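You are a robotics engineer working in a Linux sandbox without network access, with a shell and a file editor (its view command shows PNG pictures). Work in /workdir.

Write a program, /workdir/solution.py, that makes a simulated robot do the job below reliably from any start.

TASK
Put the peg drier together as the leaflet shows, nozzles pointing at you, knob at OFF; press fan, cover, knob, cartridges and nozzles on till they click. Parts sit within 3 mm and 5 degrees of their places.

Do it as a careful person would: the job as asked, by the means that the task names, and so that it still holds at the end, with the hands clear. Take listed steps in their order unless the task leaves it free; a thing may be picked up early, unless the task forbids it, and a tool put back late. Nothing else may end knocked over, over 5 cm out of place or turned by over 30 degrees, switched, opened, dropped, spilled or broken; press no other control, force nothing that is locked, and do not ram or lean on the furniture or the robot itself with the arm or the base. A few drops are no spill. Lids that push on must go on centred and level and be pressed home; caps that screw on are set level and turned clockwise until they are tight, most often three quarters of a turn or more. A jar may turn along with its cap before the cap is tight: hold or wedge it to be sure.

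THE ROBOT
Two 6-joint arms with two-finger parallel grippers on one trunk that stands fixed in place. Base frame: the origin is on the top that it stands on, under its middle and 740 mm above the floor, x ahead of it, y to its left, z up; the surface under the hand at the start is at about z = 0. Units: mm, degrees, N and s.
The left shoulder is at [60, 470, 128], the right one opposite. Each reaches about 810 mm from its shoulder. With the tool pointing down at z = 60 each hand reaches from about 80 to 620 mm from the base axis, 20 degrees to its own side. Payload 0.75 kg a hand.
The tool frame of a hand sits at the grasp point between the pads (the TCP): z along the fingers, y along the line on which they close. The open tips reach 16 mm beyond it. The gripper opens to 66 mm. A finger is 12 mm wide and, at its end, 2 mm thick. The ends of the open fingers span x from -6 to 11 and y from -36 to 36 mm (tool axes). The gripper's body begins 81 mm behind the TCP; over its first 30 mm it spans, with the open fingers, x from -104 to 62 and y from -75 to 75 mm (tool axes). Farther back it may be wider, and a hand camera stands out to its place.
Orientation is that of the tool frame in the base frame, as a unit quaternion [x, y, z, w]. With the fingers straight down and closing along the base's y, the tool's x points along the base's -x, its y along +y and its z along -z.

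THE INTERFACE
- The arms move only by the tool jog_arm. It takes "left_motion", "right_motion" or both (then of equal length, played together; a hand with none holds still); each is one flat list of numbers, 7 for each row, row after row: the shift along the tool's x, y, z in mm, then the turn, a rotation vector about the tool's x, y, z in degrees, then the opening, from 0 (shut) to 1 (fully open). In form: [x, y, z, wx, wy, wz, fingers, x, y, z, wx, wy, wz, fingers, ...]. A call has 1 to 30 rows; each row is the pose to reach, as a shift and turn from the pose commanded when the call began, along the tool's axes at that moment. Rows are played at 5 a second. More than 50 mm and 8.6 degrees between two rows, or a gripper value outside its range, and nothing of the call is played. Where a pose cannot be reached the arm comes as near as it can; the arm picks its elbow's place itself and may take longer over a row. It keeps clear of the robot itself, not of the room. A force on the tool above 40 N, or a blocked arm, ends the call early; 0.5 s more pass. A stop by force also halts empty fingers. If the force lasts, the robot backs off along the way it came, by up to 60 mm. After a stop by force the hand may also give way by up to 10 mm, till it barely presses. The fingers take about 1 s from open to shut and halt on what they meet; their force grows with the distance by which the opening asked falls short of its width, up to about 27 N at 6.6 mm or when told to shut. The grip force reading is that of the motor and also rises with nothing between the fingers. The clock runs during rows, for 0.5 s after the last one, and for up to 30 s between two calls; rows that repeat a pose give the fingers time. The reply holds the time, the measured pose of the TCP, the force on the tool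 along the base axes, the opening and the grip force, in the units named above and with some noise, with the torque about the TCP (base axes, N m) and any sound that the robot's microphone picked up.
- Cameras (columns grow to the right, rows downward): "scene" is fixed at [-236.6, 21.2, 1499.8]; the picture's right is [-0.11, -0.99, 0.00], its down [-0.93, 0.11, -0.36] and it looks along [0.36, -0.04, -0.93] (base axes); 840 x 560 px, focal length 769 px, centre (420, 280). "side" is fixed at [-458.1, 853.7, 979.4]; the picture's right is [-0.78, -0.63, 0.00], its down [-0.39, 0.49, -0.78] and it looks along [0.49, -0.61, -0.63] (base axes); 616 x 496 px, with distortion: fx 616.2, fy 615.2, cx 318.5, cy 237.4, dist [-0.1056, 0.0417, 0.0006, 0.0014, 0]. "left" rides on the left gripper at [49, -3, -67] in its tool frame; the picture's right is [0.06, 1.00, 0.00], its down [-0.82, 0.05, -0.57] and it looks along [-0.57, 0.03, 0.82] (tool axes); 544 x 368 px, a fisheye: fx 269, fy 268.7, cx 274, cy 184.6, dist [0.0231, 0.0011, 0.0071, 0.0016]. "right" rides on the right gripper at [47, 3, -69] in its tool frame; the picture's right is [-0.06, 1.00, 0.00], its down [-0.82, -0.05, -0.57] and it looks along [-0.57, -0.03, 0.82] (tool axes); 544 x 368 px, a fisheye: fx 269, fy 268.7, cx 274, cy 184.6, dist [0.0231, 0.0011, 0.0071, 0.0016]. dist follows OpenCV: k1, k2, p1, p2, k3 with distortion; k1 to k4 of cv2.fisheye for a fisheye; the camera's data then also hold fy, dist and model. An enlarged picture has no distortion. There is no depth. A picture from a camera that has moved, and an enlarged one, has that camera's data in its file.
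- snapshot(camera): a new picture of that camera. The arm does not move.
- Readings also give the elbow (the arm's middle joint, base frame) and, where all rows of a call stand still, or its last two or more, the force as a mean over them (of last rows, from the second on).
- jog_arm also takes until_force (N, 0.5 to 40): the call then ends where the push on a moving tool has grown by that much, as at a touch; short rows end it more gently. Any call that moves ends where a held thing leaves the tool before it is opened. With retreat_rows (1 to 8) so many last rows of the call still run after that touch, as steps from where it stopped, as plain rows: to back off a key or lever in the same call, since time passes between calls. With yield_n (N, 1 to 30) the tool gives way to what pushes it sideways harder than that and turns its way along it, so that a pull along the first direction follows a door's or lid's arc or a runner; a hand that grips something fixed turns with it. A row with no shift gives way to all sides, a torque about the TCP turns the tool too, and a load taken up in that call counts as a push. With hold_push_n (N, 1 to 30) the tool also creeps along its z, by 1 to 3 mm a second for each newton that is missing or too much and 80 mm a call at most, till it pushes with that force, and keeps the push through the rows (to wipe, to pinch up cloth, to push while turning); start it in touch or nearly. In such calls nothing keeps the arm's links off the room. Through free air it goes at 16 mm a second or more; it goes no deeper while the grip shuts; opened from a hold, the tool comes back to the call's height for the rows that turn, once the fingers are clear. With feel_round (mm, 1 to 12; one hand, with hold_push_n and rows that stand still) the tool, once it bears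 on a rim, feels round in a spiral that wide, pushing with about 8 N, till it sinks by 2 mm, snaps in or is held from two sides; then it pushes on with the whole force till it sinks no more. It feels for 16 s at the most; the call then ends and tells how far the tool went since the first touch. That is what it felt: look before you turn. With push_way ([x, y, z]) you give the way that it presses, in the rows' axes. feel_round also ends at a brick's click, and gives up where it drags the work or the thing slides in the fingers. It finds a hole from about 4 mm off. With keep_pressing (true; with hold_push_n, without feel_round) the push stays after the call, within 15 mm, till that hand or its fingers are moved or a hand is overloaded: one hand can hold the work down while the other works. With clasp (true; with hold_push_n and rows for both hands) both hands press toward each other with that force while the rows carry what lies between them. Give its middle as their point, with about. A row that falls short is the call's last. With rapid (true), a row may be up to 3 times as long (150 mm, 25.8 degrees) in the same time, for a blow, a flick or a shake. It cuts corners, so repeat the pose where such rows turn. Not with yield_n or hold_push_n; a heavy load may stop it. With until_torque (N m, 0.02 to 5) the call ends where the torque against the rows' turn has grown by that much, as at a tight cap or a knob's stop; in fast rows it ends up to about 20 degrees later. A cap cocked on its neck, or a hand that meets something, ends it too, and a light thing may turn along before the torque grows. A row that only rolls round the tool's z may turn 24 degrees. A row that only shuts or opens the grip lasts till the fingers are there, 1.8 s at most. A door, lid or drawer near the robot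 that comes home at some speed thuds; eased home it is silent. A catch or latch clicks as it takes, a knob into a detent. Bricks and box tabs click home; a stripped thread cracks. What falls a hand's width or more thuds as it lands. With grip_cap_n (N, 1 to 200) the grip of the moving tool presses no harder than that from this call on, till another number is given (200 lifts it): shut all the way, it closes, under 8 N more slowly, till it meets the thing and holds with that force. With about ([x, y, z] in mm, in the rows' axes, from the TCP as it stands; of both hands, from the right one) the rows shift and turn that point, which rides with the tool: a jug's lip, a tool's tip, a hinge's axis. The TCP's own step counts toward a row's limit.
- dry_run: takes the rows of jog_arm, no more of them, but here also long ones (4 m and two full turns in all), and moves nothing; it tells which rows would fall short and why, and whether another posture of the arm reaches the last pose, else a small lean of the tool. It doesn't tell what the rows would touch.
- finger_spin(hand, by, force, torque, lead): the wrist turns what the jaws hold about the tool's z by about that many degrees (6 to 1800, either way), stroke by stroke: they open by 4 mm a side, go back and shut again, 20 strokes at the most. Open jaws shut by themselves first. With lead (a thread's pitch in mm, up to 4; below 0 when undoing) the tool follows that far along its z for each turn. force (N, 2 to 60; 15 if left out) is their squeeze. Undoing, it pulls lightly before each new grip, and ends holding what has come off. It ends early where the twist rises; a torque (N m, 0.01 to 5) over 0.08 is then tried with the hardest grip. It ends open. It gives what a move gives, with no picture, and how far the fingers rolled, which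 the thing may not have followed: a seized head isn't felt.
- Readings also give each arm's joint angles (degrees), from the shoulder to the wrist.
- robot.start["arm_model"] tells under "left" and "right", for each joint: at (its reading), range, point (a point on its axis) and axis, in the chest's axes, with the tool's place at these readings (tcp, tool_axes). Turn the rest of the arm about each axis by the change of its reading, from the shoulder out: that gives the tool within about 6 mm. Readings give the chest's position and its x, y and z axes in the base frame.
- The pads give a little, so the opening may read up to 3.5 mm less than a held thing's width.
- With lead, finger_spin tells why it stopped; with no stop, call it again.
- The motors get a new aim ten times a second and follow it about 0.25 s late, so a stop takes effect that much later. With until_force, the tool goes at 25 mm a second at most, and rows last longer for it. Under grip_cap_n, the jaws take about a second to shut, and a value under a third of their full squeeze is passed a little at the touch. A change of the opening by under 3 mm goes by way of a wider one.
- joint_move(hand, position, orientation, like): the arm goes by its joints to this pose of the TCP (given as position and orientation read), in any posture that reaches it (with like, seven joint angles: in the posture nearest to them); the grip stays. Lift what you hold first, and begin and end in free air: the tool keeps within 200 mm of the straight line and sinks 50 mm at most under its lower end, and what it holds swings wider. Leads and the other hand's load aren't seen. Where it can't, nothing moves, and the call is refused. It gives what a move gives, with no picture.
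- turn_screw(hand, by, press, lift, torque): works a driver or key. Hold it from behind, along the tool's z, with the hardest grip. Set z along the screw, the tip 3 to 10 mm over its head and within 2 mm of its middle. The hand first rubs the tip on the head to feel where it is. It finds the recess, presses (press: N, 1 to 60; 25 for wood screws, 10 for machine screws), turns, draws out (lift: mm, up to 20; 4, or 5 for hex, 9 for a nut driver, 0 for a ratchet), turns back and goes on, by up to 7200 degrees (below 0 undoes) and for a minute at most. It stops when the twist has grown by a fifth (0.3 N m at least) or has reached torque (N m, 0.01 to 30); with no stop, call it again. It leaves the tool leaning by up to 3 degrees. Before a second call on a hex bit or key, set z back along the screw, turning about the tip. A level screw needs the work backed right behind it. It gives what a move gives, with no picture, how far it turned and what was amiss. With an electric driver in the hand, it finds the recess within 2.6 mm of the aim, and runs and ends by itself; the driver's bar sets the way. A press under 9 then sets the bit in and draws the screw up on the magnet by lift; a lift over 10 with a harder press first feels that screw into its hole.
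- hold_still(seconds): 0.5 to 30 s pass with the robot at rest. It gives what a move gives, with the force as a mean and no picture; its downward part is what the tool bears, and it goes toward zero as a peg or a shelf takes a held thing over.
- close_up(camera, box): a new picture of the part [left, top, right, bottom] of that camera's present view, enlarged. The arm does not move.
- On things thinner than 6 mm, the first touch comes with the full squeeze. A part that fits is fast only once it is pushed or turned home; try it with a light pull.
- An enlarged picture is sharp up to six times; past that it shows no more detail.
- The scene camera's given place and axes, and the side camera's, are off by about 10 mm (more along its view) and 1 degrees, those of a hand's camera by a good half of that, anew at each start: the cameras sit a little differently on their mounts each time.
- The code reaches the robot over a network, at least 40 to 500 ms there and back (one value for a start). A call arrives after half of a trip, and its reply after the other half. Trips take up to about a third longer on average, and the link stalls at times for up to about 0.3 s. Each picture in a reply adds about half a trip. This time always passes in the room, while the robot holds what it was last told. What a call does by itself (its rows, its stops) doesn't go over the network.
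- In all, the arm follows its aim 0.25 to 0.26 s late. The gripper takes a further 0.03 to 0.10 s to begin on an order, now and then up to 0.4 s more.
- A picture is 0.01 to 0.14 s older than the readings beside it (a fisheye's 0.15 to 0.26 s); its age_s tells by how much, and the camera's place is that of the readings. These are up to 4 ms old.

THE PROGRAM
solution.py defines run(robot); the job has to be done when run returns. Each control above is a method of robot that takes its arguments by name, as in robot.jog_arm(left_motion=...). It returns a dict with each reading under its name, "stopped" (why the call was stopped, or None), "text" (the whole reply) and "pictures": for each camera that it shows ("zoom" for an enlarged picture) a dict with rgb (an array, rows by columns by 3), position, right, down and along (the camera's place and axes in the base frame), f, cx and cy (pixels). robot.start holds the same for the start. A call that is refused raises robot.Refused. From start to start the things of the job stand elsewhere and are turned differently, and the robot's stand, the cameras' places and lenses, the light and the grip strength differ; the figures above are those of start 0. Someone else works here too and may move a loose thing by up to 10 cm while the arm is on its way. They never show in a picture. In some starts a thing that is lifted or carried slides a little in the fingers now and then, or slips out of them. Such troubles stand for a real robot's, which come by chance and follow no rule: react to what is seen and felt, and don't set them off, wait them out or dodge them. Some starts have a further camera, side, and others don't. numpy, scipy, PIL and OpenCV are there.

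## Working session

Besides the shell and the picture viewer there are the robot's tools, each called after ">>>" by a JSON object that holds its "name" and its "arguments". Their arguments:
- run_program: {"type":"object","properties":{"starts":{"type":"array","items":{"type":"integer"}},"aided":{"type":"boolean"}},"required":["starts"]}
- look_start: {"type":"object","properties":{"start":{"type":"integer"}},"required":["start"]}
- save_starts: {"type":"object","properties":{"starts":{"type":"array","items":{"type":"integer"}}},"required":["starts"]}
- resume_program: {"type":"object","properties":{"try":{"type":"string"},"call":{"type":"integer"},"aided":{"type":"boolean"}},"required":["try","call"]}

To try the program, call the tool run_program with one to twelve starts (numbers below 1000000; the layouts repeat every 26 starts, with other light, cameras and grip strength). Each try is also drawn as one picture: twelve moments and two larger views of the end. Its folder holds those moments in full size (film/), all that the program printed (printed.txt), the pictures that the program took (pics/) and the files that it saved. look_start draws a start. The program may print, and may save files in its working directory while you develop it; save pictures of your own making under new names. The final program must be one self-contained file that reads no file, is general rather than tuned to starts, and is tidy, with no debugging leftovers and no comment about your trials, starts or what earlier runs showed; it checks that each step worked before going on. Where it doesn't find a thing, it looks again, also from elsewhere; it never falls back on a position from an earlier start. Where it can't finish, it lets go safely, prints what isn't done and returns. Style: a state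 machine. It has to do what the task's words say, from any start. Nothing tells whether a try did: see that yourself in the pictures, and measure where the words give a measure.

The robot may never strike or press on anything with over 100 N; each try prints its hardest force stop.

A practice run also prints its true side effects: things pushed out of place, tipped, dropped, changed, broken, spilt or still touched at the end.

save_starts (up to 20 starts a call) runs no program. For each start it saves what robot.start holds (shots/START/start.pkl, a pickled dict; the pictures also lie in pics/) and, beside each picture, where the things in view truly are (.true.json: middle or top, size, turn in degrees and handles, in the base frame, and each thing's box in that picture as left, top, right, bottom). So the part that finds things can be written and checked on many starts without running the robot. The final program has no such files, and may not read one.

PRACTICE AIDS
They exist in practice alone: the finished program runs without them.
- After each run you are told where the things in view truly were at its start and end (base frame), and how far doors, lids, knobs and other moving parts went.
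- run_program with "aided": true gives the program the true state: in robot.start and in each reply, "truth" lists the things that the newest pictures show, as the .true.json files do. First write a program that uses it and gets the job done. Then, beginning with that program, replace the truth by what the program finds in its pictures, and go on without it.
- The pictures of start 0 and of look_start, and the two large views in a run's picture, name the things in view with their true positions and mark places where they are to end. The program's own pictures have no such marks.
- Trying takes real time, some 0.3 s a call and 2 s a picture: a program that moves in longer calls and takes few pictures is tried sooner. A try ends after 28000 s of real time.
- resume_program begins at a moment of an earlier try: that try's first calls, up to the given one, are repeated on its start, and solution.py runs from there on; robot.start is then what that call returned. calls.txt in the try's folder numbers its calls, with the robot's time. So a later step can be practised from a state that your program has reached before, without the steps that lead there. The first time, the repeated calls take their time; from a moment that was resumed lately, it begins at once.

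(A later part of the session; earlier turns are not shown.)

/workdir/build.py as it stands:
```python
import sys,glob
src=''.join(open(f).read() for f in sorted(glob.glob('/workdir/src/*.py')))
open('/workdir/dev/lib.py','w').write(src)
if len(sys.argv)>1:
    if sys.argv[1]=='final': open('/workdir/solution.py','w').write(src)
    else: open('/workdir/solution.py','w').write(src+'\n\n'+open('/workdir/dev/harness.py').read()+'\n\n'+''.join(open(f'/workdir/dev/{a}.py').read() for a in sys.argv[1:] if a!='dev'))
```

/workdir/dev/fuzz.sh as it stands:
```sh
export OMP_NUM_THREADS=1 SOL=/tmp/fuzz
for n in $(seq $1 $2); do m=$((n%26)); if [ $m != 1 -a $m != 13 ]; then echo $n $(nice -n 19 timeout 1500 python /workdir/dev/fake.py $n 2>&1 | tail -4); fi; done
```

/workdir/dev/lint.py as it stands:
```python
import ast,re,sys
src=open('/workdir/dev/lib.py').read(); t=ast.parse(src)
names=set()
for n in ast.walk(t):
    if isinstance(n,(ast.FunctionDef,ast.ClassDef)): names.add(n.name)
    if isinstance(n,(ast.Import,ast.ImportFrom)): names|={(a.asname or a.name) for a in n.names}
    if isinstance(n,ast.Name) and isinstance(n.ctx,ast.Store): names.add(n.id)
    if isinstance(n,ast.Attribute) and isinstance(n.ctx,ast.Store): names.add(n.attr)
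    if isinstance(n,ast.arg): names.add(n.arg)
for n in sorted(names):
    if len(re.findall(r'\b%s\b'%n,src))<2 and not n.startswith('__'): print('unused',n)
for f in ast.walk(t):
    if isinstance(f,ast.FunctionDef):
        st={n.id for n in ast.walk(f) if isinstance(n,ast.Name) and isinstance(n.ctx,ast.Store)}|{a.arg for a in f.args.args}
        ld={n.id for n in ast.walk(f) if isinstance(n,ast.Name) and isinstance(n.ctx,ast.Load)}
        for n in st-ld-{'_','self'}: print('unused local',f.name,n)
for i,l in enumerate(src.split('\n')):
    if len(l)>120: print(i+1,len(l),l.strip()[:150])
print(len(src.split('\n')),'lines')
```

```bash
cd /workdir; export OMP_NUM_THREADS=1; pkill -f fuzz.sh; pkill -f fake.py; grep -v 'setbacks 0' /tmp/fuzz/out1.txt | cut -c1-60,120-250 | tail -n +7; wc -l /tmp/fuzz/out1.txt; (for n in 12 23 3 5 9 10; do echo $n $(python dev/fake.py $n 2>&1 | tail -5); done) & (for n in 24 17 14 18 22 25; do echo $n $(python dev/fake.py $n 2>&1 | tail -5); done); wait; cat src/a_geometry.py src/g_calibration.py
```

```text
50 /tmp/fuzz/out1.txt
12 The drier is put together. calls 786 t=1017 cpu=33 setbacks 0
24 The drier is put together. calls 915 t=1201 cpu=46 setbacks 0
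23 The drier is put together. calls 866 t=1099 cpu=52 setbacks 0
17 The drier is put together. calls 942 t=1240 cpu=51 setbacks 0
3 The drier is put together. calls 766 t=976 cpu=29 setbacks 0
14 The drier is put together. calls 761 t=944 cpu=30 setbacks 0
5 The drier is put together. calls 861 t=1121 cpu=53 setbacks 0
18 The drier is put together. calls 1064 t=1438 cpu=64 setbacks 0
9 The drier is put together. calls 914 t=1187 cpu=49 setbacks 0
22 The drier is put together. calls 804 t=1036 cpu=43 setbacks 0
10 The drier is put together. calls 927 t=1210 cpu=45 setbacks 0
25 The drier is put together. calls 897 t=1168 cpu=54 setbacks 0
"""Assembles the peg shoe drier with two soft arms, guided by the cameras.

The arms are first calibrated against the drier's base. Each part is then found by fitting its shape
to the edges in pictures, picked up, measured again in the hand, lined up with its seat, pressed home
and checked. Units are mm, degrees and N; a pose is a 4 x 4 matrix in the robot's base frame.
"""
import re
from contextlib import suppress
from dataclasses import dataclass, replace
from enum import Enum, auto
from itertools import product
from operator import attrgetter, itemgetter

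import cv2
import numpy as np
from scipy.optimize import least_squares, linear_sum_assignment
from scipy.sparse.csgraph import dijkstra
from scipy.spatial import ConvexHull
from scipy.spatial.transform import Rotation


# ---------------------------------------------------------------- poses and convex bodies

X, Y, Z = 0, 1, 2
inv = np.linalg.inv


def norm(vectors):
    return np.linalg.norm(vectors, axis=-1)


def unit(vectors):
    return vectors / (norm(vectors)[..., None] + 1e-12)


def wrap(degrees, period=360):
    return (degrees + period / 2) % period - period / 2


def shift(x=0.0, y=0.0, z=0.0):
    pose = np.tile(np.eye(4), np.broadcast(x, y, z).shape + (1, 1))
    pose[..., X, 3], pose[..., Y, 3], pose[..., Z, 3] = x, y, z
    return pose


def turn(axis, degrees):
    angle = np.radians(degrees)
    pose = np.tile(np.eye(4), np.shape(angle) + (1, 1))
    i, j = (axis + 1) % 3, (axis + 2) % 3
    pose[..., i, i] = pose[..., j, j] = np.cos(angle)
    pose[..., j, i], pose[..., i, j] = np.sin(angle), -np.sin(angle)
    return pose


def pose_of(motion):
    """The pose for a shift and a rotation vector, given as six numbers."""
    motion = np.asarray(motion, float)
    pose = shift(*motion.T[:3])
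    pose[..., :3, :3] = Rotation.from_rotvec(motion[..., 3:], degrees=True).as_matrix()
    return pose


def motion_of(pose):
    spin = Rotation.from_matrix(pose[..., :3, :3]).as_rotvec(degrees=True)
    return np.concatenate([pose[..., :3, 3], spin], -1)


def carry(pose, points):
    return np.asarray(points) @ np.swapaxes(pose[..., :3, :3], -1, -2) + pose[..., None, :3, 3]


def place_of(pose):
    return pose[..., :3, 3]


def yaw_of(pose):
    return np.degrees(np.arctan2(pose[..., Y, X], pose[..., X, X]))


def tilt_of(pose):
    return np.degrees(np.arccos(np.clip(pose[..., Z, Z], -1, 1)))


def level(pose, height):
    """The pose set upright at the given height."""
    return shift(pose[X, 3], pose[Y, 3], height) @ turn(Z, yaw_of(pose))


class Solid:
    """A convex body, kept as its corners and its bounding planes."""

    def __init__(self, corners, planes=None):
        self.corners = np.asarray(corners, float)
        if planes is None:
            planes = np.unique(ConvexHull(self.corners).equations.round(4), axis=0)
        self.planes = planes
        self.low, self.high = self.corners.min(0), self.corners.max(0)

    def at(self, pose):
        return Solid(carry(pose, self.corners), self.planes @ inv(pose))

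    def grown(self, margin):
        middle = self.corners.mean(0)
        return Solid(self.corners + margin * np.sign(self.corners - middle), self.planes - [0, 0, 0, margin])

    def heights(self, points):
        """How far the points lie outside each of the planes."""
        return points @ self.planes[:, :3].T + self.planes[:, 3]

    def hides(self, eye, points, margin):
        """Which points lie behind this body, grown by the margin, as seen from the eye."""
        start, end = self.heights(eye) - margin, self.heights(points) - margin
        crossing = start / (start - end + 1e-12)
        enter = np.where(start > 0, np.where(end < 0, crossing, np.inf), 0).max(1)
        leave = np.where((start <= 0) & (end > 0), crossing, 1).min(1)
        return enter < leave

    def beads(self):
        """Balls (x, y, z, radius) that fill the body's bounding box."""
        radius = (self.high - self.low).min() / 2
        counts = np.ceil((self.high - self.low - 2 * radius) / (1.3 * radius) + 0.8).astype(int)
        rows = [np.linspace(a + radius, b - radius, n) for a, b, n in zip(self.low, self.high, counts)]
        return np.array([(*centre, 1.25 * radius) for centre in product(*rows)])


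def block(xs, ys, zs):
    return Solid(list(product(xs, ys, zs)))


def ring(radius, height=0.0, count=36):
    angle = (np.arange(count) + 0.3) * 2 * np.pi / count
    return np.stack([radius * np.cos(angle), radius * np.sin(angle), np.full(count, float(height))], 1)


def lathe(*profile):
    """The round body through the given (radius, height) pairs."""
    return Solid(np.vstack([ring(radius, height) for radius, height in profile]))


def clearance(centres, radii, solids, limit):
    """The least gap between each set of balls (..., n, 3) and the solids, up to the limit."""
    points = centres.reshape(-1, 3)
    radii = np.broadcast_to(radii, centres.shape[:-1]).ravel()
    gaps = np.full(len(points), float(limit))
    reach = limit + radii.max()
    low, high = points.min(0) - reach, points.max(0) + reach
    for solid in solids:
        if (solid.high > low).all() and (solid.low < high).all():
            beyond = np.maximum(solid.low - points, points - solid.high)
            beyond = np.maximum(np.maximum(beyond[:, X], beyond[:, Y]), beyond[:, Z])
            near = np.flatnonzero(beyond - radii < gaps)
            distance = np.maximum(solid.heights(points[near]).max(1), beyond[near])
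            gaps[near] = np.minimum(gaps[near], distance - radii[near])
    return gaps.reshape(centres.shape[:-1]).min(-1)


# ---------------------------------------------------------------- calibration against the base

BASE_SPREAD = [40, 40, 6]
OFFSET_SPREAD = [2, 2, 2, 2, 2, 2]
MOUNT_SPREAD = [5, 5, 7, 0.6, 0.6, 0.6]
FOOT_SPREAD = [4, 4, 2, 0.3, 0.3, 0.01]


def calibration_postures(arm, target, solids, count=7):
    """Postures that see the target and differ from one another as much as they can."""
    options = np.vstack([viewpoints(arm, target, distance, solids, 29)[0] for distance in (260, 320)])
    options = options[(slack(options) > 12) & (np.abs(options[:, 3]) < 70)]
    if len(options) < count:
        raise Setback(f"the {arm.side} arm cannot look at the base")
    chosen = [np.median(options, 0)]
    for _ in range(count):
        chosen += [options[norm((options[:, None] - np.array(chosen)) * [2, 2, 1, 1, 1.5, 0.5]).min(1).argmax()]]
    return sorted(chosen[1:], key=lambda joints: joints[5])


def adjust(sightings, base):
    """Corrects the arms and the base's pose till the sightings agree; gives the misfit of each in mm.

    `sightings` holds for each arm a list of its joint readings, each with the base's pose as the camera saw it.
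    """
    start = base.pose

    def misfits(values):
        base.pose, errors = start @ shift(*values[:2]) @ turn(Z, values[2]), []
        for (arm, seen), (offsets, mount, foot) in zip(sightings.items(), values[3:].reshape(-1, 3, 6)):
            arm.offsets, arm.mount, arm.foot = offsets, pose_of(mount), arm.nominal @ pose_of(foot)
            joints, poses = map(np.array, zip(*seen))
            errors += [motion_of(inv(base.pose) @ arm.tool_at(joints + offsets) @ arm.camera @ poses)]
        return np.vstack(errors) * [1, 1, 1, 3.5, 3.5, 3.5]

    spread = np.array(BASE_SPREAD + (OFFSET_SPREAD + MOUNT_SPREAD + FOOT_SPREAD) * len(sightings))
    best = least_squares(lambda values: np.append(misfits(values) / 0.35, values / spread), np.zeros(len(spread)),
                         loss="soft_l1", x_scale=spread, max_nfev=25)
    return norm(misfits(best.x))
```

```bash
cd /workdir && export OMP_NUM_THREADS=1 && python dev/lint.py | head -60; python build.py final && wc solution.py && grep -n "open(\|import \|harness" solution.py | head -40
```

```text
unused approach
unused calibrate
unused check
unused correct
unused examine
unused give_up
unused inspect
unused line_up
unused pick
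unused plan
unused survey
unused turn_base
2216 lines
  2215  13423 112781 solution.py
7:import re
8:from contextlib import suppress
9:from dataclasses import dataclass, replace
10:from enum import Enum, auto
11:from itertools import product
12:from operator import attrgetter, itemgetter
14:import cv2
15:import numpy as np
16:from scipy.optimize import least_squares, linear_sum_assignment
17:from scipy.sparse.csgraph import dijkstra
18:from scipy.spatial import ConvexHull
19:from scipy.spatial.transform import Rotation
```

```bash
cd /workdir; ls
```

```text
build.py
dev
pics
runs
shots
solution.py
src
start0
top.py
v
```

>>> {"name": "run_program", "arguments": {"starts": [208,210,211,212,213,215,217,218,225,226,228,232], "aided": false}}

```text
start 208: the program ran to its end; ended at 1334 s after 953 calls; force stops 0; side effects: none; picture: runs/027_start208/film.png
truly, at the start (base frame, mm): peg drier base middle [405.0, -47.0, 38.0], turned -96.0 degrees; air filter middle [123.0, 237.0, 13.0], turned 171.0 degrees; drip tray middle [406.0, 192.0, 8.0], turned -104.0 degrees; drip tray middle [365.0, 343.0, 8.0], turned 111.0 degrees; riser tube middle [160.0, -155.0, 82.0], turned 82.0 degrees; riser tube middle [584.0, -320.0, 82.0], turned 12.0 degrees; riser tube middle [265.0, -411.0, 82.0], turned -24.0 degrees; riser tube middle [625.0, -523.0, 82.0], turned 66.0 degrees; fan wheel middle [233.0, 458.0, 16.0], turned 107.0 degrees; filter cover middle [183.0, 87.0, 13.0], turned 145.0 degrees; timer knob middle [224.0, -312.0, 10.0], turned -27.0 degrees; scent cartridge middle [223.0, -48.0, 20.0], turned -127.0 degrees; scent cartridge middle [175.0, -224.0, 20.0], turned -3.0 degrees; air nozzle middle [304.0, -317.0, 43.0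], turned 98.0 degrees; air nozzle middle [391.0, -369.0, 51.0], turned -107.0 degrees; air nozzle middle [364.0, -436.0, 51.0], turned 118.0 degrees
truly, at the end (base frame, mm): peg drier base middle [405.0, -47.0, 38.0], turned -96.0 degrees; air filter middle [449.0, -52.0, 68.0], turned -29.0 degrees; drip tray middle [392.0, -166.0, 70.0], turned 84.0 degrees; drip tray middle [418.0, 73.0, 70.0], turned -96.0 degrees; riser tube middle [468.0, 67.0, 124.0], turned 151.0 degrees; riser tube middle [368.0, 78.0, 124.0], turned 6.0 degrees; riser tube middle [441.0, -172.0, 124.0], turned -61.0 degrees; riser tube middle [342.0, -161.0, 124.0], turned 134.0 degrees; fan wheel middle [450.0, -52.0, 58.0], turned -113.0 degrees; filter cover middle [450.0, -52.0, 75.0], turned 108.0 degrees; timer knob middle [353.0, -41.0, 73.0], turned -96.0 degrees; scent cartridge middle [406.0, 11.0, 82.0], turned -97.0 degrees; scent cartridge middle [393.0, -104.0, 82.0], turned -96.0 degrees; air nozzle middle [459.0, 67.0, 231.0], turned -97.0 degrees; air nozzle middle [332.0, -159.0, 230.0], turned -97.0 degrees; air nozzle middle [358.0, 79.0, 230.0], turned -96.0 degrees
The drier is put together.

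start 210: the program ran to its end; ended at 1695 s after 1358 calls; force stops 0; side effects: none; picture: runs/027_start210/film.png
truly, at the start (base frame, mm): peg drier base middle [402.0, -58.0, 38.0], turned -97.0 degrees; air filter middle [546.0, 307.0, 13.0], turned -60.0 degrees; drip tray middle [525.0, 204.0, 8.0], turned -98.0 degrees; drip tray middle [298.0, 223.0, 8.0], turned -162.0 degrees; riser tube middle [582.0, -441.0, 82.0], turned -25.0 degrees; riser tube middle [583.0, -346.0, 82.0], turned 75.0 degrees; riser tube middle [433.0, -575.0, 82.0], turned 99.0 degrees; riser tube middle [282.0, -376.0, 18.0], turned -14.0 degrees; fan wheel middle [334.0, 372.0, 16.0], turned 119.0 degrees; filter cover middle [145.0, 22.0, 13.0], turned -32.0 degrees; timer knob middle [244.0, -264.0, 10.0], turned 165.0 degrees; scent cartridge middle [310.0, -457.0, 9.0], turned -175.0 degrees; scent cartridge middle [195.0, -214.0, 20.0], turned -59.0 degrees; air nozzle middle [370.0, -277.0, 51.0], turned -78.0 degrees; air nozzle middle [370.0, -332.0, 51.0], turned -105.0 degrees; air nozzle middle [403.0, -425.0, 51.0], turned 12.0 degrees
truly, at the end (base frame, mm): peg drier base middle [401.0, -58.0, 38.0], turned -97.0 degrees; air filter middle [445.0, -64.0, 68.0], turned -127.0 degrees; drip tray middle [387.0, -177.0, 70.0], turned 83.0 degrees; drip tray middle [416.0, 61.0, 70.0], turned 83.0 degrees; riser tube middle [367.0, 67.0, 124.0], turned 87.0 degrees; riser tube middle [466.0, 55.0, 124.0], turned 168.0 degrees; riser tube middle [436.0, -184.0, 124.0], turned -133.0 degrees; riser tube middle [337.0, -171.0, 124.0], turned 151.0 degrees; fan wheel middle [446.0, -64.0, 58.0], turned -159.0 degrees; filter cover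 middle [446.0, -64.0, 75.0], turned -84.0 degrees; timer knob middle [350.0, -52.0, 73.0], turned -98.0 degrees; scent cartridge middle [389.0, -115.0, 82.0], turned 83.0 degrees; scent cartridge middle [404.0, 0.0, 82.0], turned 83.0 degrees; air nozzle middle [427.0, -182.0, 230.0], turned -98.0 degrees; air nozzle middle [357.0, 68.0, 230.0], turned -97.0 degrees; air nozzle middle [328.0, -169.0, 230.0], turned -98.0 degrees
The drier is put together.

start 211: the program ran to its end; ended at 1580 s after 942 calls; force stops 0; side effects: none; picture: runs/027_start211/film.png
truly, at the start (base frame, mm): peg drier base middle [407.0, -32.0, 38.0], turned -93.0 degrees; air filter middle [230.0, 340.0, 13.0], turned 28.0 degrees; drip tray middle [391.0, 204.0, 8.0], turned -78.0 degrees; drip tray middle [428.0, 298.0, 8.0], turned -91.0 degrees; riser tube middle [148.0, -85.0, 82.0], turned -155.0 degrees; riser tube middle [459.0, -519.0, 82.0], turned 42.0 degrees; riser tube middle [315.0, -499.0, 82.0], turned 166.0 degrees; riser tube middle [584.0, -328.0, 82.0], turned -104.0 degrees; fan wheel middle [146.0, 344.0, 16.0], turned -134.0 degrees; filter cover middle [132.0, 70.0, 13.0], turned 57.0 degrees; timer knob middle [108.0, -209.0, 10.0], turned -6.0 degrees; scent cartridge middle [535.0, -405.0, 20.0], turned 116.0 degrees; scent cartridge middle [263.0, -389.0, 20.0], turned -61.0 degrees; air nozzle middle [368.0, -246.0, 51.0], turned -80.0 degrees; air nozzle middle [367.0, -302.0, 51.0], turned -107.0 degrees; air nozzle middle [365.0, -366.0, 51.0], turned -84.0 degrees
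truly, at the end (base frame, mm): peg drier base middle [407.0, -33.0, 38.0], turned -93.0 degrees; air filter middle [451.0, -35.0, 68.0], turned 129.0 degrees; drip tray middle [400.0, -152.0, 70.0], turned -93.0 degrees; drip tray middle [414.0, 88.0, 70.0], turned 86.0 degrees; riser tube middle [464.0, 84.0, 124.0], turned -83.0 degrees; riser tube middle [449.0, -155.0, 124.0], turned 83.0 degrees; riser tube middle [349.0, -149.0, 124.0], turned -107.0 degrees; riser tube middle [364.0, 91.0, 124.0], turned -19.0 degrees; fan wheel middle [452.0, -35.0, 58.0], turned 27.0 degrees; filter cover middle [452.0, -35.0, 75.0], turned 8.0 degrees; timer knob middle [355.0, -29.0, 73.0], turned -95.0 degrees; scent cartridge middle [405.0, 26.0, 82.0], turned 87.0 degrees; scent cartridge middle [398.0, -90.0, 82.0], turned 86.0 degrees; air nozzle middle [339.0, -148.0, 230.0], turned -95.0 degrees; air nozzle middle [355.0, 91.0, 230.0], turned -94.0 degrees; air nozzle middle [439.0, -155.0, 230.0], turned -94.0 degrees
The drier is put together.

start 212: the program ran to its end; ended at 1723 s after 983 calls; force stops 0; side effects: none; picture: runs/027_start212/film.png
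truly, at the start (base frame, mm): peg drier base middle [241.0, 7.0, 38.0], turned -6.0 degrees; air filter middle [219.0, 208.0, 13.0], turned 132.0 degrees; drip tray middle [476.0, 230.0, 8.0], turned 86.0 degrees; drip tray middle [491.0, 380.0, 8.0], turned 126.0 degrees; riser tube middle [439.0, -170.0, 82.0], turned 46.0 degrees; riser tube middle [528.0, -341.0, 82.0], turned 97.0 degrees; riser tube middle [383.0, -546.0, 82.0], turned 33.0 degrees; riser tube middle [571.0, -421.0, 82.0], turned -68.0 degrees; fan wheel middle [144.0, 333.0, 16.0], turned -168.0 degrees; filter cover middle [228.0, 435.0, 13.0], turned 57.0 degrees; timer knob middle [254.0, -201.0, 10.0], turned 4.0 degrees; scent cartridge middle [73.0, -242.0, 20.0], turned 78.0 degrees; scent cartridge middle [185.0, -267.0, 20.0], turned 165.0 degrees; air nozzle middle [343.0, -193.0, 43.0], turned 38.0 degrees; air nozzle middle [228.0, -344.0, 43.0], turned -155.0 degrees; air nozzle middle [363.0, -368.0, 51.0], turned 13.0 degrees
truly, at the end (base frame, mm): peg drier base middle [290.0, 32.0, 38.0], turned -91.0 degrees; air filter middle [335.0, 31.0, 68.0], turned 57.0 degrees; drip tray middle [289.0, -88.0, 70.0], turned -91.0 degrees; drip tray middle [292.0, 151.0, 70.0], turned -91.0 degrees; riser tube middle [239.0, -87.0, 124.0], turned 60.0 degrees; riser tube middle [342.0, 151.0, 124.0], turned -115.0 degrees; riser tube middle [339.0, -89.0, 124.0], turned 107.0 degrees; riser tube middle [242.0, 153.0, 124.0], turned 51.0 degrees; fan wheel middle [335.0, 31.0, 58.0], turned -33.0 degrees; filter cover middle [335.0, 31.0, 75.0], turned -109.0 degrees; timer knob middle [238.0, 32.0, 73.0], turned -91.0 degrees; scent cartridge middle [286.0, 90.0, 82.0],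 turned -91.0 degrees; scent cartridge middle [284.0, -26.0, 82.0], turned 89.0 degrees; air nozzle middle [329.0, -88.0, 230.0], turned -91.0 degrees; air nozzle middle [229.0, -87.0, 230.0], turned -91.0 degrees; air nozzle middle [231.0, 153.0, 230.0], turned -91.0 degrees
The drier is put together.

start 213: the program ran to its end; ended at 1640 s after 1051 calls; force stops 0; side effects: none; picture: runs/027_start213/film.png
truly, at the start (base frame, mm): peg drier base middle [268.0, -17.0, 38.0], turned -91.0 degrees; air filter middle [294.0, 217.0, 13.0], turned -140.0 degrees; drip tray middle [450.0, 215.0, 8.0], turned -100.0 degrees; drip tray middle [492.0, 405.0, 8.0], turned 1.0 degrees; riser tube middle [506.0, 32.0, 82.0], turned -145.0 degrees; riser tube middle [578.0, -407.0, 82.0], turned 119.0 degrees; riser tube middle [274.0, -599.0, 18.0], turned 87.0 degrees; riser tube middle [415.0, -549.0, 82.0], turned 30.0 degrees; fan wheel middle [253.0, 411.0, 16.0], turned -33.0 degrees; filter cover middle [206.0, 259.0, 13.0], turned 14.0 degrees; timer knob middle [282.0, -328.0, 10.0], turned -132.0 degrees; scent cartridge middle [431.0, -126.0, 20.0], turned 176.0 degrees; scent cartridge middle [228.0, -215.0, 20.0], turned 47.0 degrees; air nozzle middle [289.0, -293.0, 23.0], turned 61.0 degrees; air nozzle middle [378.0, -324.0, 51.0], turned -104.0 degrees; air nozzle middle [244.0, -432.0, 43.0], turned -63.0 degrees
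truly, at the end (base frame, mm): peg drier base middle [268.0, -17.0, 38.0], turned -91.0 degrees; air filter middle [312.0, -17.0, 68.0], turned 39.0 degrees; drip tray middle [267.0, -137.0, 70.0], turned 89.0 degrees; drip tray middle [269.0, 102.0, 70.0], turned -91.0 degrees; riser tube middle [319.0, 102.0, 124.0], turned -175.0 degrees; riser tube middle [219.0, 103.0, 124.0], turned 154.0 degrees; riser tube middle [216.0, -137.0, 124.0], turned 93.0 degrees; riser tube middle [316.0, -138.0, 124.0], turned 104.0 degrees; fan wheel middle [313.0, -18.0, 58.0], turned 60.0 degrees; filter cover middle [313.0, -18.0, 75.0], turned 151.0 degrees; timer knob middle [216.0, -17.0, 73.0], turned -90.0 degrees; scent cartridge middle [263.0, 41.0, 82.0], turned 90.0 degrees; scent cartridge middle [262.0, -75.0, 82.0], turned -90.0 degrees; air nozzle middle [306.0, -137.0, 230.0], turned -90.0 degrees; air nozzle middle [309.0, 103.0, 230.0], turned -92.0 degrees; air nozzle middle [206.0, -137.0, 230.0], turned -89.0 degrees
SET_DOWN: stopped in row 12 (right hand): the held thing left the tool; the commanded pose is now the measured one
The drier is put together.

start 215: the program ran to its end; ended at 1449 s after 1056 calls; force stops 0; side effects: none; picture: runs/027_start215/film.png
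truly, at the start (base frame, mm): peg drier base middle [312.0, 4.0, 38.0], turned -92.0 degrees; air filter middle [102.0, 103.0, 13.0], turned 106.0 degrees; drip tray middle [318.0, 228.0, 8.0], turned -87.0 degrees; drip tray middle [320.0, 328.0, 8.0], turned -92.0 degrees; riser tube middle [131.0, -184.0, 82.0], turned 34.0 degrees; riser tube middle [580.0, -290.0, 82.0], turned -72.0 degrees; riser tube middle [415.0, -405.0, 90.0], turned 19.0 degrees; riser tube middle [190.0, -280.0, 82.0], turned -75.0 degrees; fan wheel middle [321.0, 519.0, 16.0], turned 45.0 degrees; filter cover middle [153.0, 258.0, 13.0], turned 103.0 degrees; timer knob middle [252.0, -282.0, 10.0], turned -70.0 degrees; scent cartridge middle [187.0, -399.0, 20.0], turned -80.0 degrees; scent cartridge middle [487.0, -337.0, 20.0], turned -78.0 degrees; air nozzle middle [220.0, -208.0, 43.0], turned 82.0 degrees; air nozzle middle [320.0, -282.0, 51.0], turned -105.0 degrees; air nozzle middle [354.0, -376.0, 51.0], turned -2.0 degrees
truly, at the end (base frame, mm): peg drier base middle [312.0, 4.0, 38.0], turned -92.0 degrees; air filter middle [357.0, 2.0, 68.0], turned -77.0 degrees; drip tray middle [317.0, 123.0, 70.0], turned -92.0 degrees; drip tray middle [307.0, -116.0, 70.0], turned -92.0 degrees; riser tube middle [366.0, 122.0, 124.0], turned 33.0 degrees; riser tube middle [266.0, 125.0, 124.0], turned -73.0 degrees; riser tube middle [358.0, -118.0, 124.0], turned 47.0 degrees; riser tube middle [258.0, -114.0, 124.0], turned 178.0 degrees; fan wheel middle [357.0, 2.0, 58.0], turned -167.0 degrees; filter cover middle [357.0, 2.0, 75.0], turned -124.0 degrees; timer knob middle [260.0, 6.0, 73.0], turned -92.0 degrees; scent cartridge middle [305.0, -54.0, 82.0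], turned 88.0 degrees; scent cartridge middle [309.0, 62.0, 82.0], turned -92.0 degrees; air nozzle middle [248.0, -113.0, 230.0], turned -93.0 degrees; air nozzle middle [348.0, -118.0, 230.0], turned -93.0 degrees; air nozzle middle [256.0, 126.0, 230.0], turned -92.0 degrees
CHECK: the filter does not sit in its place
PICK: the fingers did not shut on the tray
The drier is put together.

start 217: the simulator could not run this start; take another

start 218: the program ran to its end; ended at 1457 s after 1045 calls; force stops 0; side effects: none; picture: runs/027_start218/film.png
truly, at the start (base frame, mm): peg drier base middle [272.0, -45.0, 38.0], turned 179.0 degrees; air filter middle [252.0, 301.0, 13.0], turned -64.0 degrees; drip tray middle [564.0, 396.0, 8.0], turned -94.0 degrees; drip tray middle [379.0, 259.0, 8.0], turned 174.0 degrees; riser tube middle [214.0, -204.0, 82.0], turned 99.0 degrees; riser tube middle [543.0, -360.0, 82.0], turned -116.0 degrees; riser tube middle [664.0, -388.0, 82.0], turned -143.0 degrees; riser tube middle [280.0, -478.0, 82.0], turned 134.0 degrees; fan wheel middle [208.0, 383.0, 16.0], turned -86.0 degrees; filter cover middle [274.0, 168.0, 13.0], turned 125.0 degrees; timer knob middle [211.0, -350.0, 10.0], turned 1.0 degrees; scent cartridge middle [495.0, -68.0, 20.0], turned -114.0 degrees; scent cartridge middle [489.0, -532.0, 20.0], turned 81.0 degrees; air nozzle middle [303.0, -231.0, 43.0], turned 39.0 degrees; air nozzle middle [360.0, -325.0, 51.0], turned -103.0 degrees; air nozzle middle [276.0, -447.0, 15.0], turned -71.0 degrees
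truly, at the end (base frame, mm): peg drier base middle [290.0, 21.0, 38.0], turned -89.0 degrees; air filter middle [335.0, 22.0, 68.0], turned -50.0 degrees; drip tray middle [292.0, -99.0, 70.0], turned 91.0 degrees; drip tray middle [289.0, 141.0, 70.0], turned -89.0 degrees; riser tube middle [342.0, -98.0, 124.0], turned 115.0 degrees; riser tube middle [338.0, 142.0, 124.0], turned -10.0 degrees; riser tube middle [239.0, 141.0, 124.0], turned -96.0 degrees; riser tube middle [242.0, -99.0, 124.0], turned -106.0 degrees; fan wheel middle [335.0, 22.0, 58.0], turned 110.0 degrees; filter cover middle [335.0, 22.0, 75.0], turned 66.0 degrees; timer knob middle [238.0, 20.0, 73.0], turned -89.0 degrees; scent cartridge middle [285.0, 79.0, 83.0], turned -89.0 degrees; scent cartridge middle [286.0, -37.0, 82.0], turned 91.0 degrees; air nozzle middle [332.0, -97.0, 230.0], turned -89.0 degrees; air nozzle middle [232.0, -99.0, 230.0], turned -90.0 degrees; air nozzle middle [329.0, 141.0, 231.0], turned -88.0 degrees
TURN_BASE: stopped in row 3 (left hand): the held thing left the tool; the commanded pose is now the measured one
PLAN: no nozzle can be brought to its place
The drier is put together.

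start 225: the program ran to its end; ended at 1744 s after 1013 calls; force stops 0; side effects: none; picture: runs/027_start225/film.png
truly, at the start (base frame, mm): peg drier base middle [329.0, -16.0, 38.0], turned 4.0 degrees; air filter middle [229.0, 189.0, 13.0], turned -176.0 degrees; drip tray middle [415.0, 157.0, 8.0], turned -89.0 degrees; drip tray middle [536.0, 337.0, 8.0], turned 71.0 degrees; riser tube middle [521.0, -539.0, 82.0], turned -33.0 degrees; riser tube middle [279.0, -201.0, 82.0], turned -6.0 degrees; riser tube middle [663.0, -312.0, 82.0], turned 42.0 degrees; riser tube middle [340.0, -533.0, 82.0], turned -88.0 degrees; fan wheel middle [363.0, 265.0, 16.0], turned 49.0 degrees; filter cover middle [104.0, 212.0, 13.0], turned -136.0 degrees; timer knob middle [226.0, -313.0, 10.0], turned -156.0 degrees; scent cartridge middle [237.0, -453.0, 20.0], turned 179.0 degrees; scent cartridge middle [600.0, -268.0, 20.0], turned 82.0 degrees; air nozzle middle [372.0, -173.0, 43.0], turned 121.0 degrees; air nozzle middle [287.0, -317.0, 15.0], turned -64.0 degrees; air nozzle middle [364.0, -401.0, 51.0], turned -78.0 degrees
truly, at the end (base frame, mm): peg drier base middle [297.0, 29.0, 38.0], turned -91.0 degrees; air filter middle [342.0, 29.0, 68.0], turned -162.0 degrees; drip tray middle [299.0, 149.0, 70.0], turned 89.0 degrees; drip tray middle [295.0, -91.0, 70.0], turned 89.0 degrees; riser tube middle [245.0, -90.0, 124.0], turned 42.0 degrees; riser tube middle [345.0, -92.0, 124.0], turned 8.0 degrees; riser tube middle [349.0, 149.0, 124.0], turned -110.0 degrees; riser tube middle [248.0, 150.0, 124.0], turned 79.0 degrees; fan wheel middle [342.0, 29.0, 58.0], turned 168.0 degrees; filter cover middle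 [342.0, 29.0, 75.0], turned 28.0 degrees; timer knob middle [245.0, 30.0, 73.0], turned -89.0 degrees; scent cartridge middle [291.0, -29.0, 82.0], turned 90.0 degrees; scent cartridge middle [293.0, 87.0, 82.0], turned 89.0 degrees; air nozzle middle [339.0, 149.0, 230.0], turned -91.0 degrees; air nozzle middle [238.0, 150.0, 230.0], turned -91.0 degrees; air nozzle middle [335.0, -91.0, 230.0], turned -92.0 degrees
The drier is put together.

start 226: the program crashed; ended at 30 s after 33 calls; force stops 2, the hardest at 40 N; side effects: none; picture: runs/027_start226/film.png
truly, at the start (base frame, mm): peg drier base middle [390.0, 31.0, 38.0], turned 103.0 degrees; air filter middle [545.0, 387.0, 13.0], turned 161.0 degrees; drip tray middle [92.0, 194.0, 8.0], turned -56.0 degrees; drip tray middle [362.0, 342.0, 8.0], turned -12.0 degrees; riser tube middle [562.0, -353.0, 82.0], turned 2.0 degrees; riser tube middle [492.0, -168.0, 48.0], turned 164.0 degrees; riser tube middle [581.0, -457.0, 82.0], turned -102.0 degrees; riser tube middle [188.0, -367.0, 82.0], turned -142.0 degrees; fan wheel middle [217.0, 402.0, 16.0], turned -166.0 degrees; filter cover middle [214.0, 33.0, 13.0], turned -178.0 degrees; timer knob middle [232.0, -225.0, 10.0], turned 128.0 degrees; scent cartridge middle [186.0, -148.0, 20.0], turned 10.0 degrees; scent cartridge middle [541.0, -549.0, 20.0], turned 74.0 degrees; air nozzle middle [240.0, -258.0, 15.0], turned -30.0 degrees; air nozzle middle [286.0, -353.0, 43.0], turned 94.0 degrees; air nozzle middle [370.0, -396.0, 51.0], turned -82.0 degrees
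truly, at the end (base frame, mm): peg drier base middle [390.0, 31.0, 38.0], turned 103.0 degrees; air filter middle [545.0, 387.0, 13.0], turned 161.0 degrees; drip tray middle [92.0, 194.0, 8.0], turned -56.0 degrees; drip tray middle [362.0, 342.0, 8.0], turned -12.0 degrees; riser tube middle [562.0, -353.0, 82.0], turned 2.0 degrees; riser tube middle [492.0, -168.0, 48.0], turned 164.0 degrees; riser tube middle [581.0, -457.0, 82.0], turned -102.0 degrees; riser tube middle [188.0, -367.0, 82.0], turned -142.0 degrees; fan wheel middle [217.0, 402.0, 16.0], turned -166.0 degrees; filter cover middle [214.0, 33.0, 13.0], turned -178.0 degrees; timer knob middle [232.0, -225.0, 10.0], turned 128.0 degrees; scent cartridge middle [186.0, -148.0, 20.0], turned 10.0 degrees; scent cartridge middle [541.0, -549.0, 20.0], turned 74.0 degrees; air nozzle middle [240.0, -258.0, 15.0], turned -30.0 degrees; air nozzle middle [286.0, -353.0, 43.0], turned 94.0 degrees; air nozzle middle [370.0, -396.0, 51.0], turned -82.0 degrees
CALIBRATE: stopped in row 8 (left hand): the force on the tool passed its limit at 40 N (the readings are from after the stop); the commanded pose is now the measured one
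CALIBRATE: stopped in row 10 (left hand): the arm was blocked; the commanded pose is now the measured one
CALIBRATE: stopped in row 8 (left hand): the force on the tool passed its limit at 40 N (the readings are from after the stop); the commanded pose is now the measured one
CALIBRATE: stopped in row 6 (left hand): the arm was blocked; the commanded pose is now the measured one
CALIBRATE: no clear way for the left arm
  r = _umath_linalg.det(a, signature=signature)
Traceback (most recent call last):
  File "solution.py", line 2215, in run
    Job(robot).run()
    ~~~~~~~~~~~~~~^^
  File "solution.py", line 1694, in run
    state = getattr(self, state.name.lower())()
  File "solution.py", line 2179, in recover
    arm.settle()
    ~~~~~~~~~~^^
  File "solution.py", line 808, in settle
    self.take_aim(self.command_for(self.joints, 0))
    ~~~~~~~~~~~~~^^^^^^^^^^^^^^^^^^^^^^^^^^^^^^^^^^
  File "solution.py", line 799, in take_aim
    turned = Rotation.from_matrix(aim[:3, :3]).as_quat().tolist()
             ~~~~~~~~~~~~~~~~~~~~^^^^^^^^^^^^^
  File "scipy/spatial/transform/_rotation.pyx", line 1159, in scipy.spatial.transform._rotation.Rotation.from_matrix
numpy.linalg.LinAlgError: SVD did not converge

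start 228: the program ran to its end; ended at 1465 s after 1088 calls; force stops 0; side effects: none; picture: runs/027_start228/film.png
truly, at the start (base frame, mm): peg drier base middle [328.0, -65.0, 38.0], turned -178.0 degrees; air filter middle [288.0, 223.0, 13.0], turned 62.0 degrees; drip tray middle [372.0, 108.0, 8.0], turned 99.0 degrees; drip tray middle [322.0, 376.0, 8.0], turned -44.0 degrees; riser tube middle [237.0, -223.0, 82.0], turned 82.0 degrees; riser tube middle [680.0, -379.0, 82.0], turned 137.0 degrees; riser tube middle [65.0, -295.0, 82.0], turned -50.0 degrees; riser tube middle [401.0, -448.0, 90.0], turned 144.0 degrees; fan wheel middle [196.0, 135.0, 16.0], turned 27.0 degrees; filter cover middle [142.0, 249.0, 13.0], turned -172.0 degrees; timer knob middle [85.0, -142.0, 10.0], turned -58.0 degrees; scent cartridge middle [325.0, -476.0, 20.0], turned 150.0 degrees; scent cartridge middle [178.0, -401.0, 20.0], turned -39.0 degrees; air nozzle middle [383.0, -261.0, 51.0], turned 74.0 degrees; air nozzle middle [184.0, -338.0, 43.0], turned 134.0 degrees; air nozzle middle [319.0, -404.0, 43.0], turned -4.0 degrees
truly, at the end (base frame, mm): peg drier base middle [344.0, -16.0, 38.0], turned -88.0 degrees; air filter middle [389.0, -14.0, 68.0], turned -26.0 degrees; drip tray middle [339.0, 103.0, 70.0], turned -88.0 degrees; drip tray middle [350.0, -136.0, 70.0], turned -88.0 degrees; riser tube middle [399.0, -135.0, 124.0], turned 85.0 degrees; riser tube middle [389.0, 106.0, 124.0], turned 155.0 degrees; riser tube middle [299.0, -138.0, 124.0], turned 162.0 degrees; riser tube middle [289.0, 101.0, 124.0], turned -108.0 degrees; fan wheel middle [389.0, -15.0, 58.0], turned -104.0 degrees; filter cover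 middle [389.0, -15.0, 75.0], turned -4.0 degrees; timer knob middle [292.0, -19.0, 73.0], turned -87.0 degrees; scent cartridge middle [336.0, 41.0, 82.0], turned 92.0 degrees; scent cartridge middle [341.0, -75.0, 82.0], turned 92.0 degrees; air nozzle middle [279.0, 101.0, 230.0], turned -88.0 degrees; air nozzle middle [389.0, -134.0, 230.0], turned -88.0 degrees; air nozzle middle [379.0, 105.0, 230.0], turned -88.0 degrees
TURN_BASE: stopped in row 3 (left hand): the held thing left the tool; the commanded pose is now the measured one
APPROACH: the filter is not where it was
The drier is put together.

start 232: the program ran to its end; ended at 1655 s after 1090 calls; force stops 0; side effects: none; picture: runs/027_start232/film.png
truly, at the start (base frame, mm): peg drier base middle [325.0, 79.0, 38.0], turned -1.0 degrees; air filter middle [268.0, 447.0, 13.0], turned -40.0 degrees; drip tray middle [429.0, 284.0, 8.0], turned -113.0 degrees; drip tray middle [411.0, 461.0, 8.0], turned -25.0 degrees; riser tube middle [363.0, -69.0, 82.0], turned -87.0 degrees; riser tube middle [178.0, -214.0, 82.0], turned 68.0 degrees; riser tube middle [235.0, -318.0, 82.0], turned -144.0 degrees; riser tube middle [667.0, -425.0, 82.0], turned 116.0 degrees; fan wheel middle [121.0, 228.0, 16.0], turned 141.0 degrees; filter cover middle [33.0, 331.0, 13.0], turned -77.0 degrees; timer knob middle [162.0, -118.0, 10.0], turned -160.0 degrees; scent cartridge middle [107.0, -299.0, 20.0], turned 36.0 degrees; scent cartridge middle [258.0, -127.0, 20.0], turned -119.0 degrees; air nozzle middle [195.0, -235.0, 15.0], turned 125.0 degrees; air nozzle middle [376.0, -235.0, 51.0], turned -106.0 degrees; air nozzle middle [219.0, -412.0, 43.0], turned -112.0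 degrees
truly, at the end (base frame, mm): peg drier base middle [314.0, 79.0, 38.0], turned -88.0 degrees; air filter middle [358.0, 81.0, 68.0], turned -97.0 degrees; drip tray middle [309.0, 199.0, 70.0], turned 92.0 degrees; drip tray middle [319.0, -41.0, 70.0], turned -88.0 degrees; riser tube middle [369.0, -39.0, 124.0], turned -54.0 degrees; riser tube middle [269.0, -43.0, 124.0], turned -5.0 degrees; riser tube middle [358.0, 201.0, 124.0], turned -97.0 degrees; riser tube middle [259.0, 197.0, 124.0], turned -91.0 degrees; fan wheel middle [359.0, 81.0, 58.0], turned 128.0 degrees; filter cover middle [359.0, 81.0, 75.0], turned -149.0 degrees; timer knob middle [262.0, 77.0, 73.0], turned -89.0 degrees; scent cartridge middle [311.0, 21.0, 82.0], turned 93.0 degrees; scent cartridge middle [306.0, 137.0, 82.0], turned -87.0 degrees; air nozzle middle [349.0, 200.0, 230.0], turned -88.0 degrees; air nozzle middle [359.0, -39.0, 230.0], turned -87.0 degrees; air nozzle middle [249.0, 196.0, 230.0], turned -88.0 degrees
TURN_BASE: the fingers are not on the collars
The drier is put together.
```

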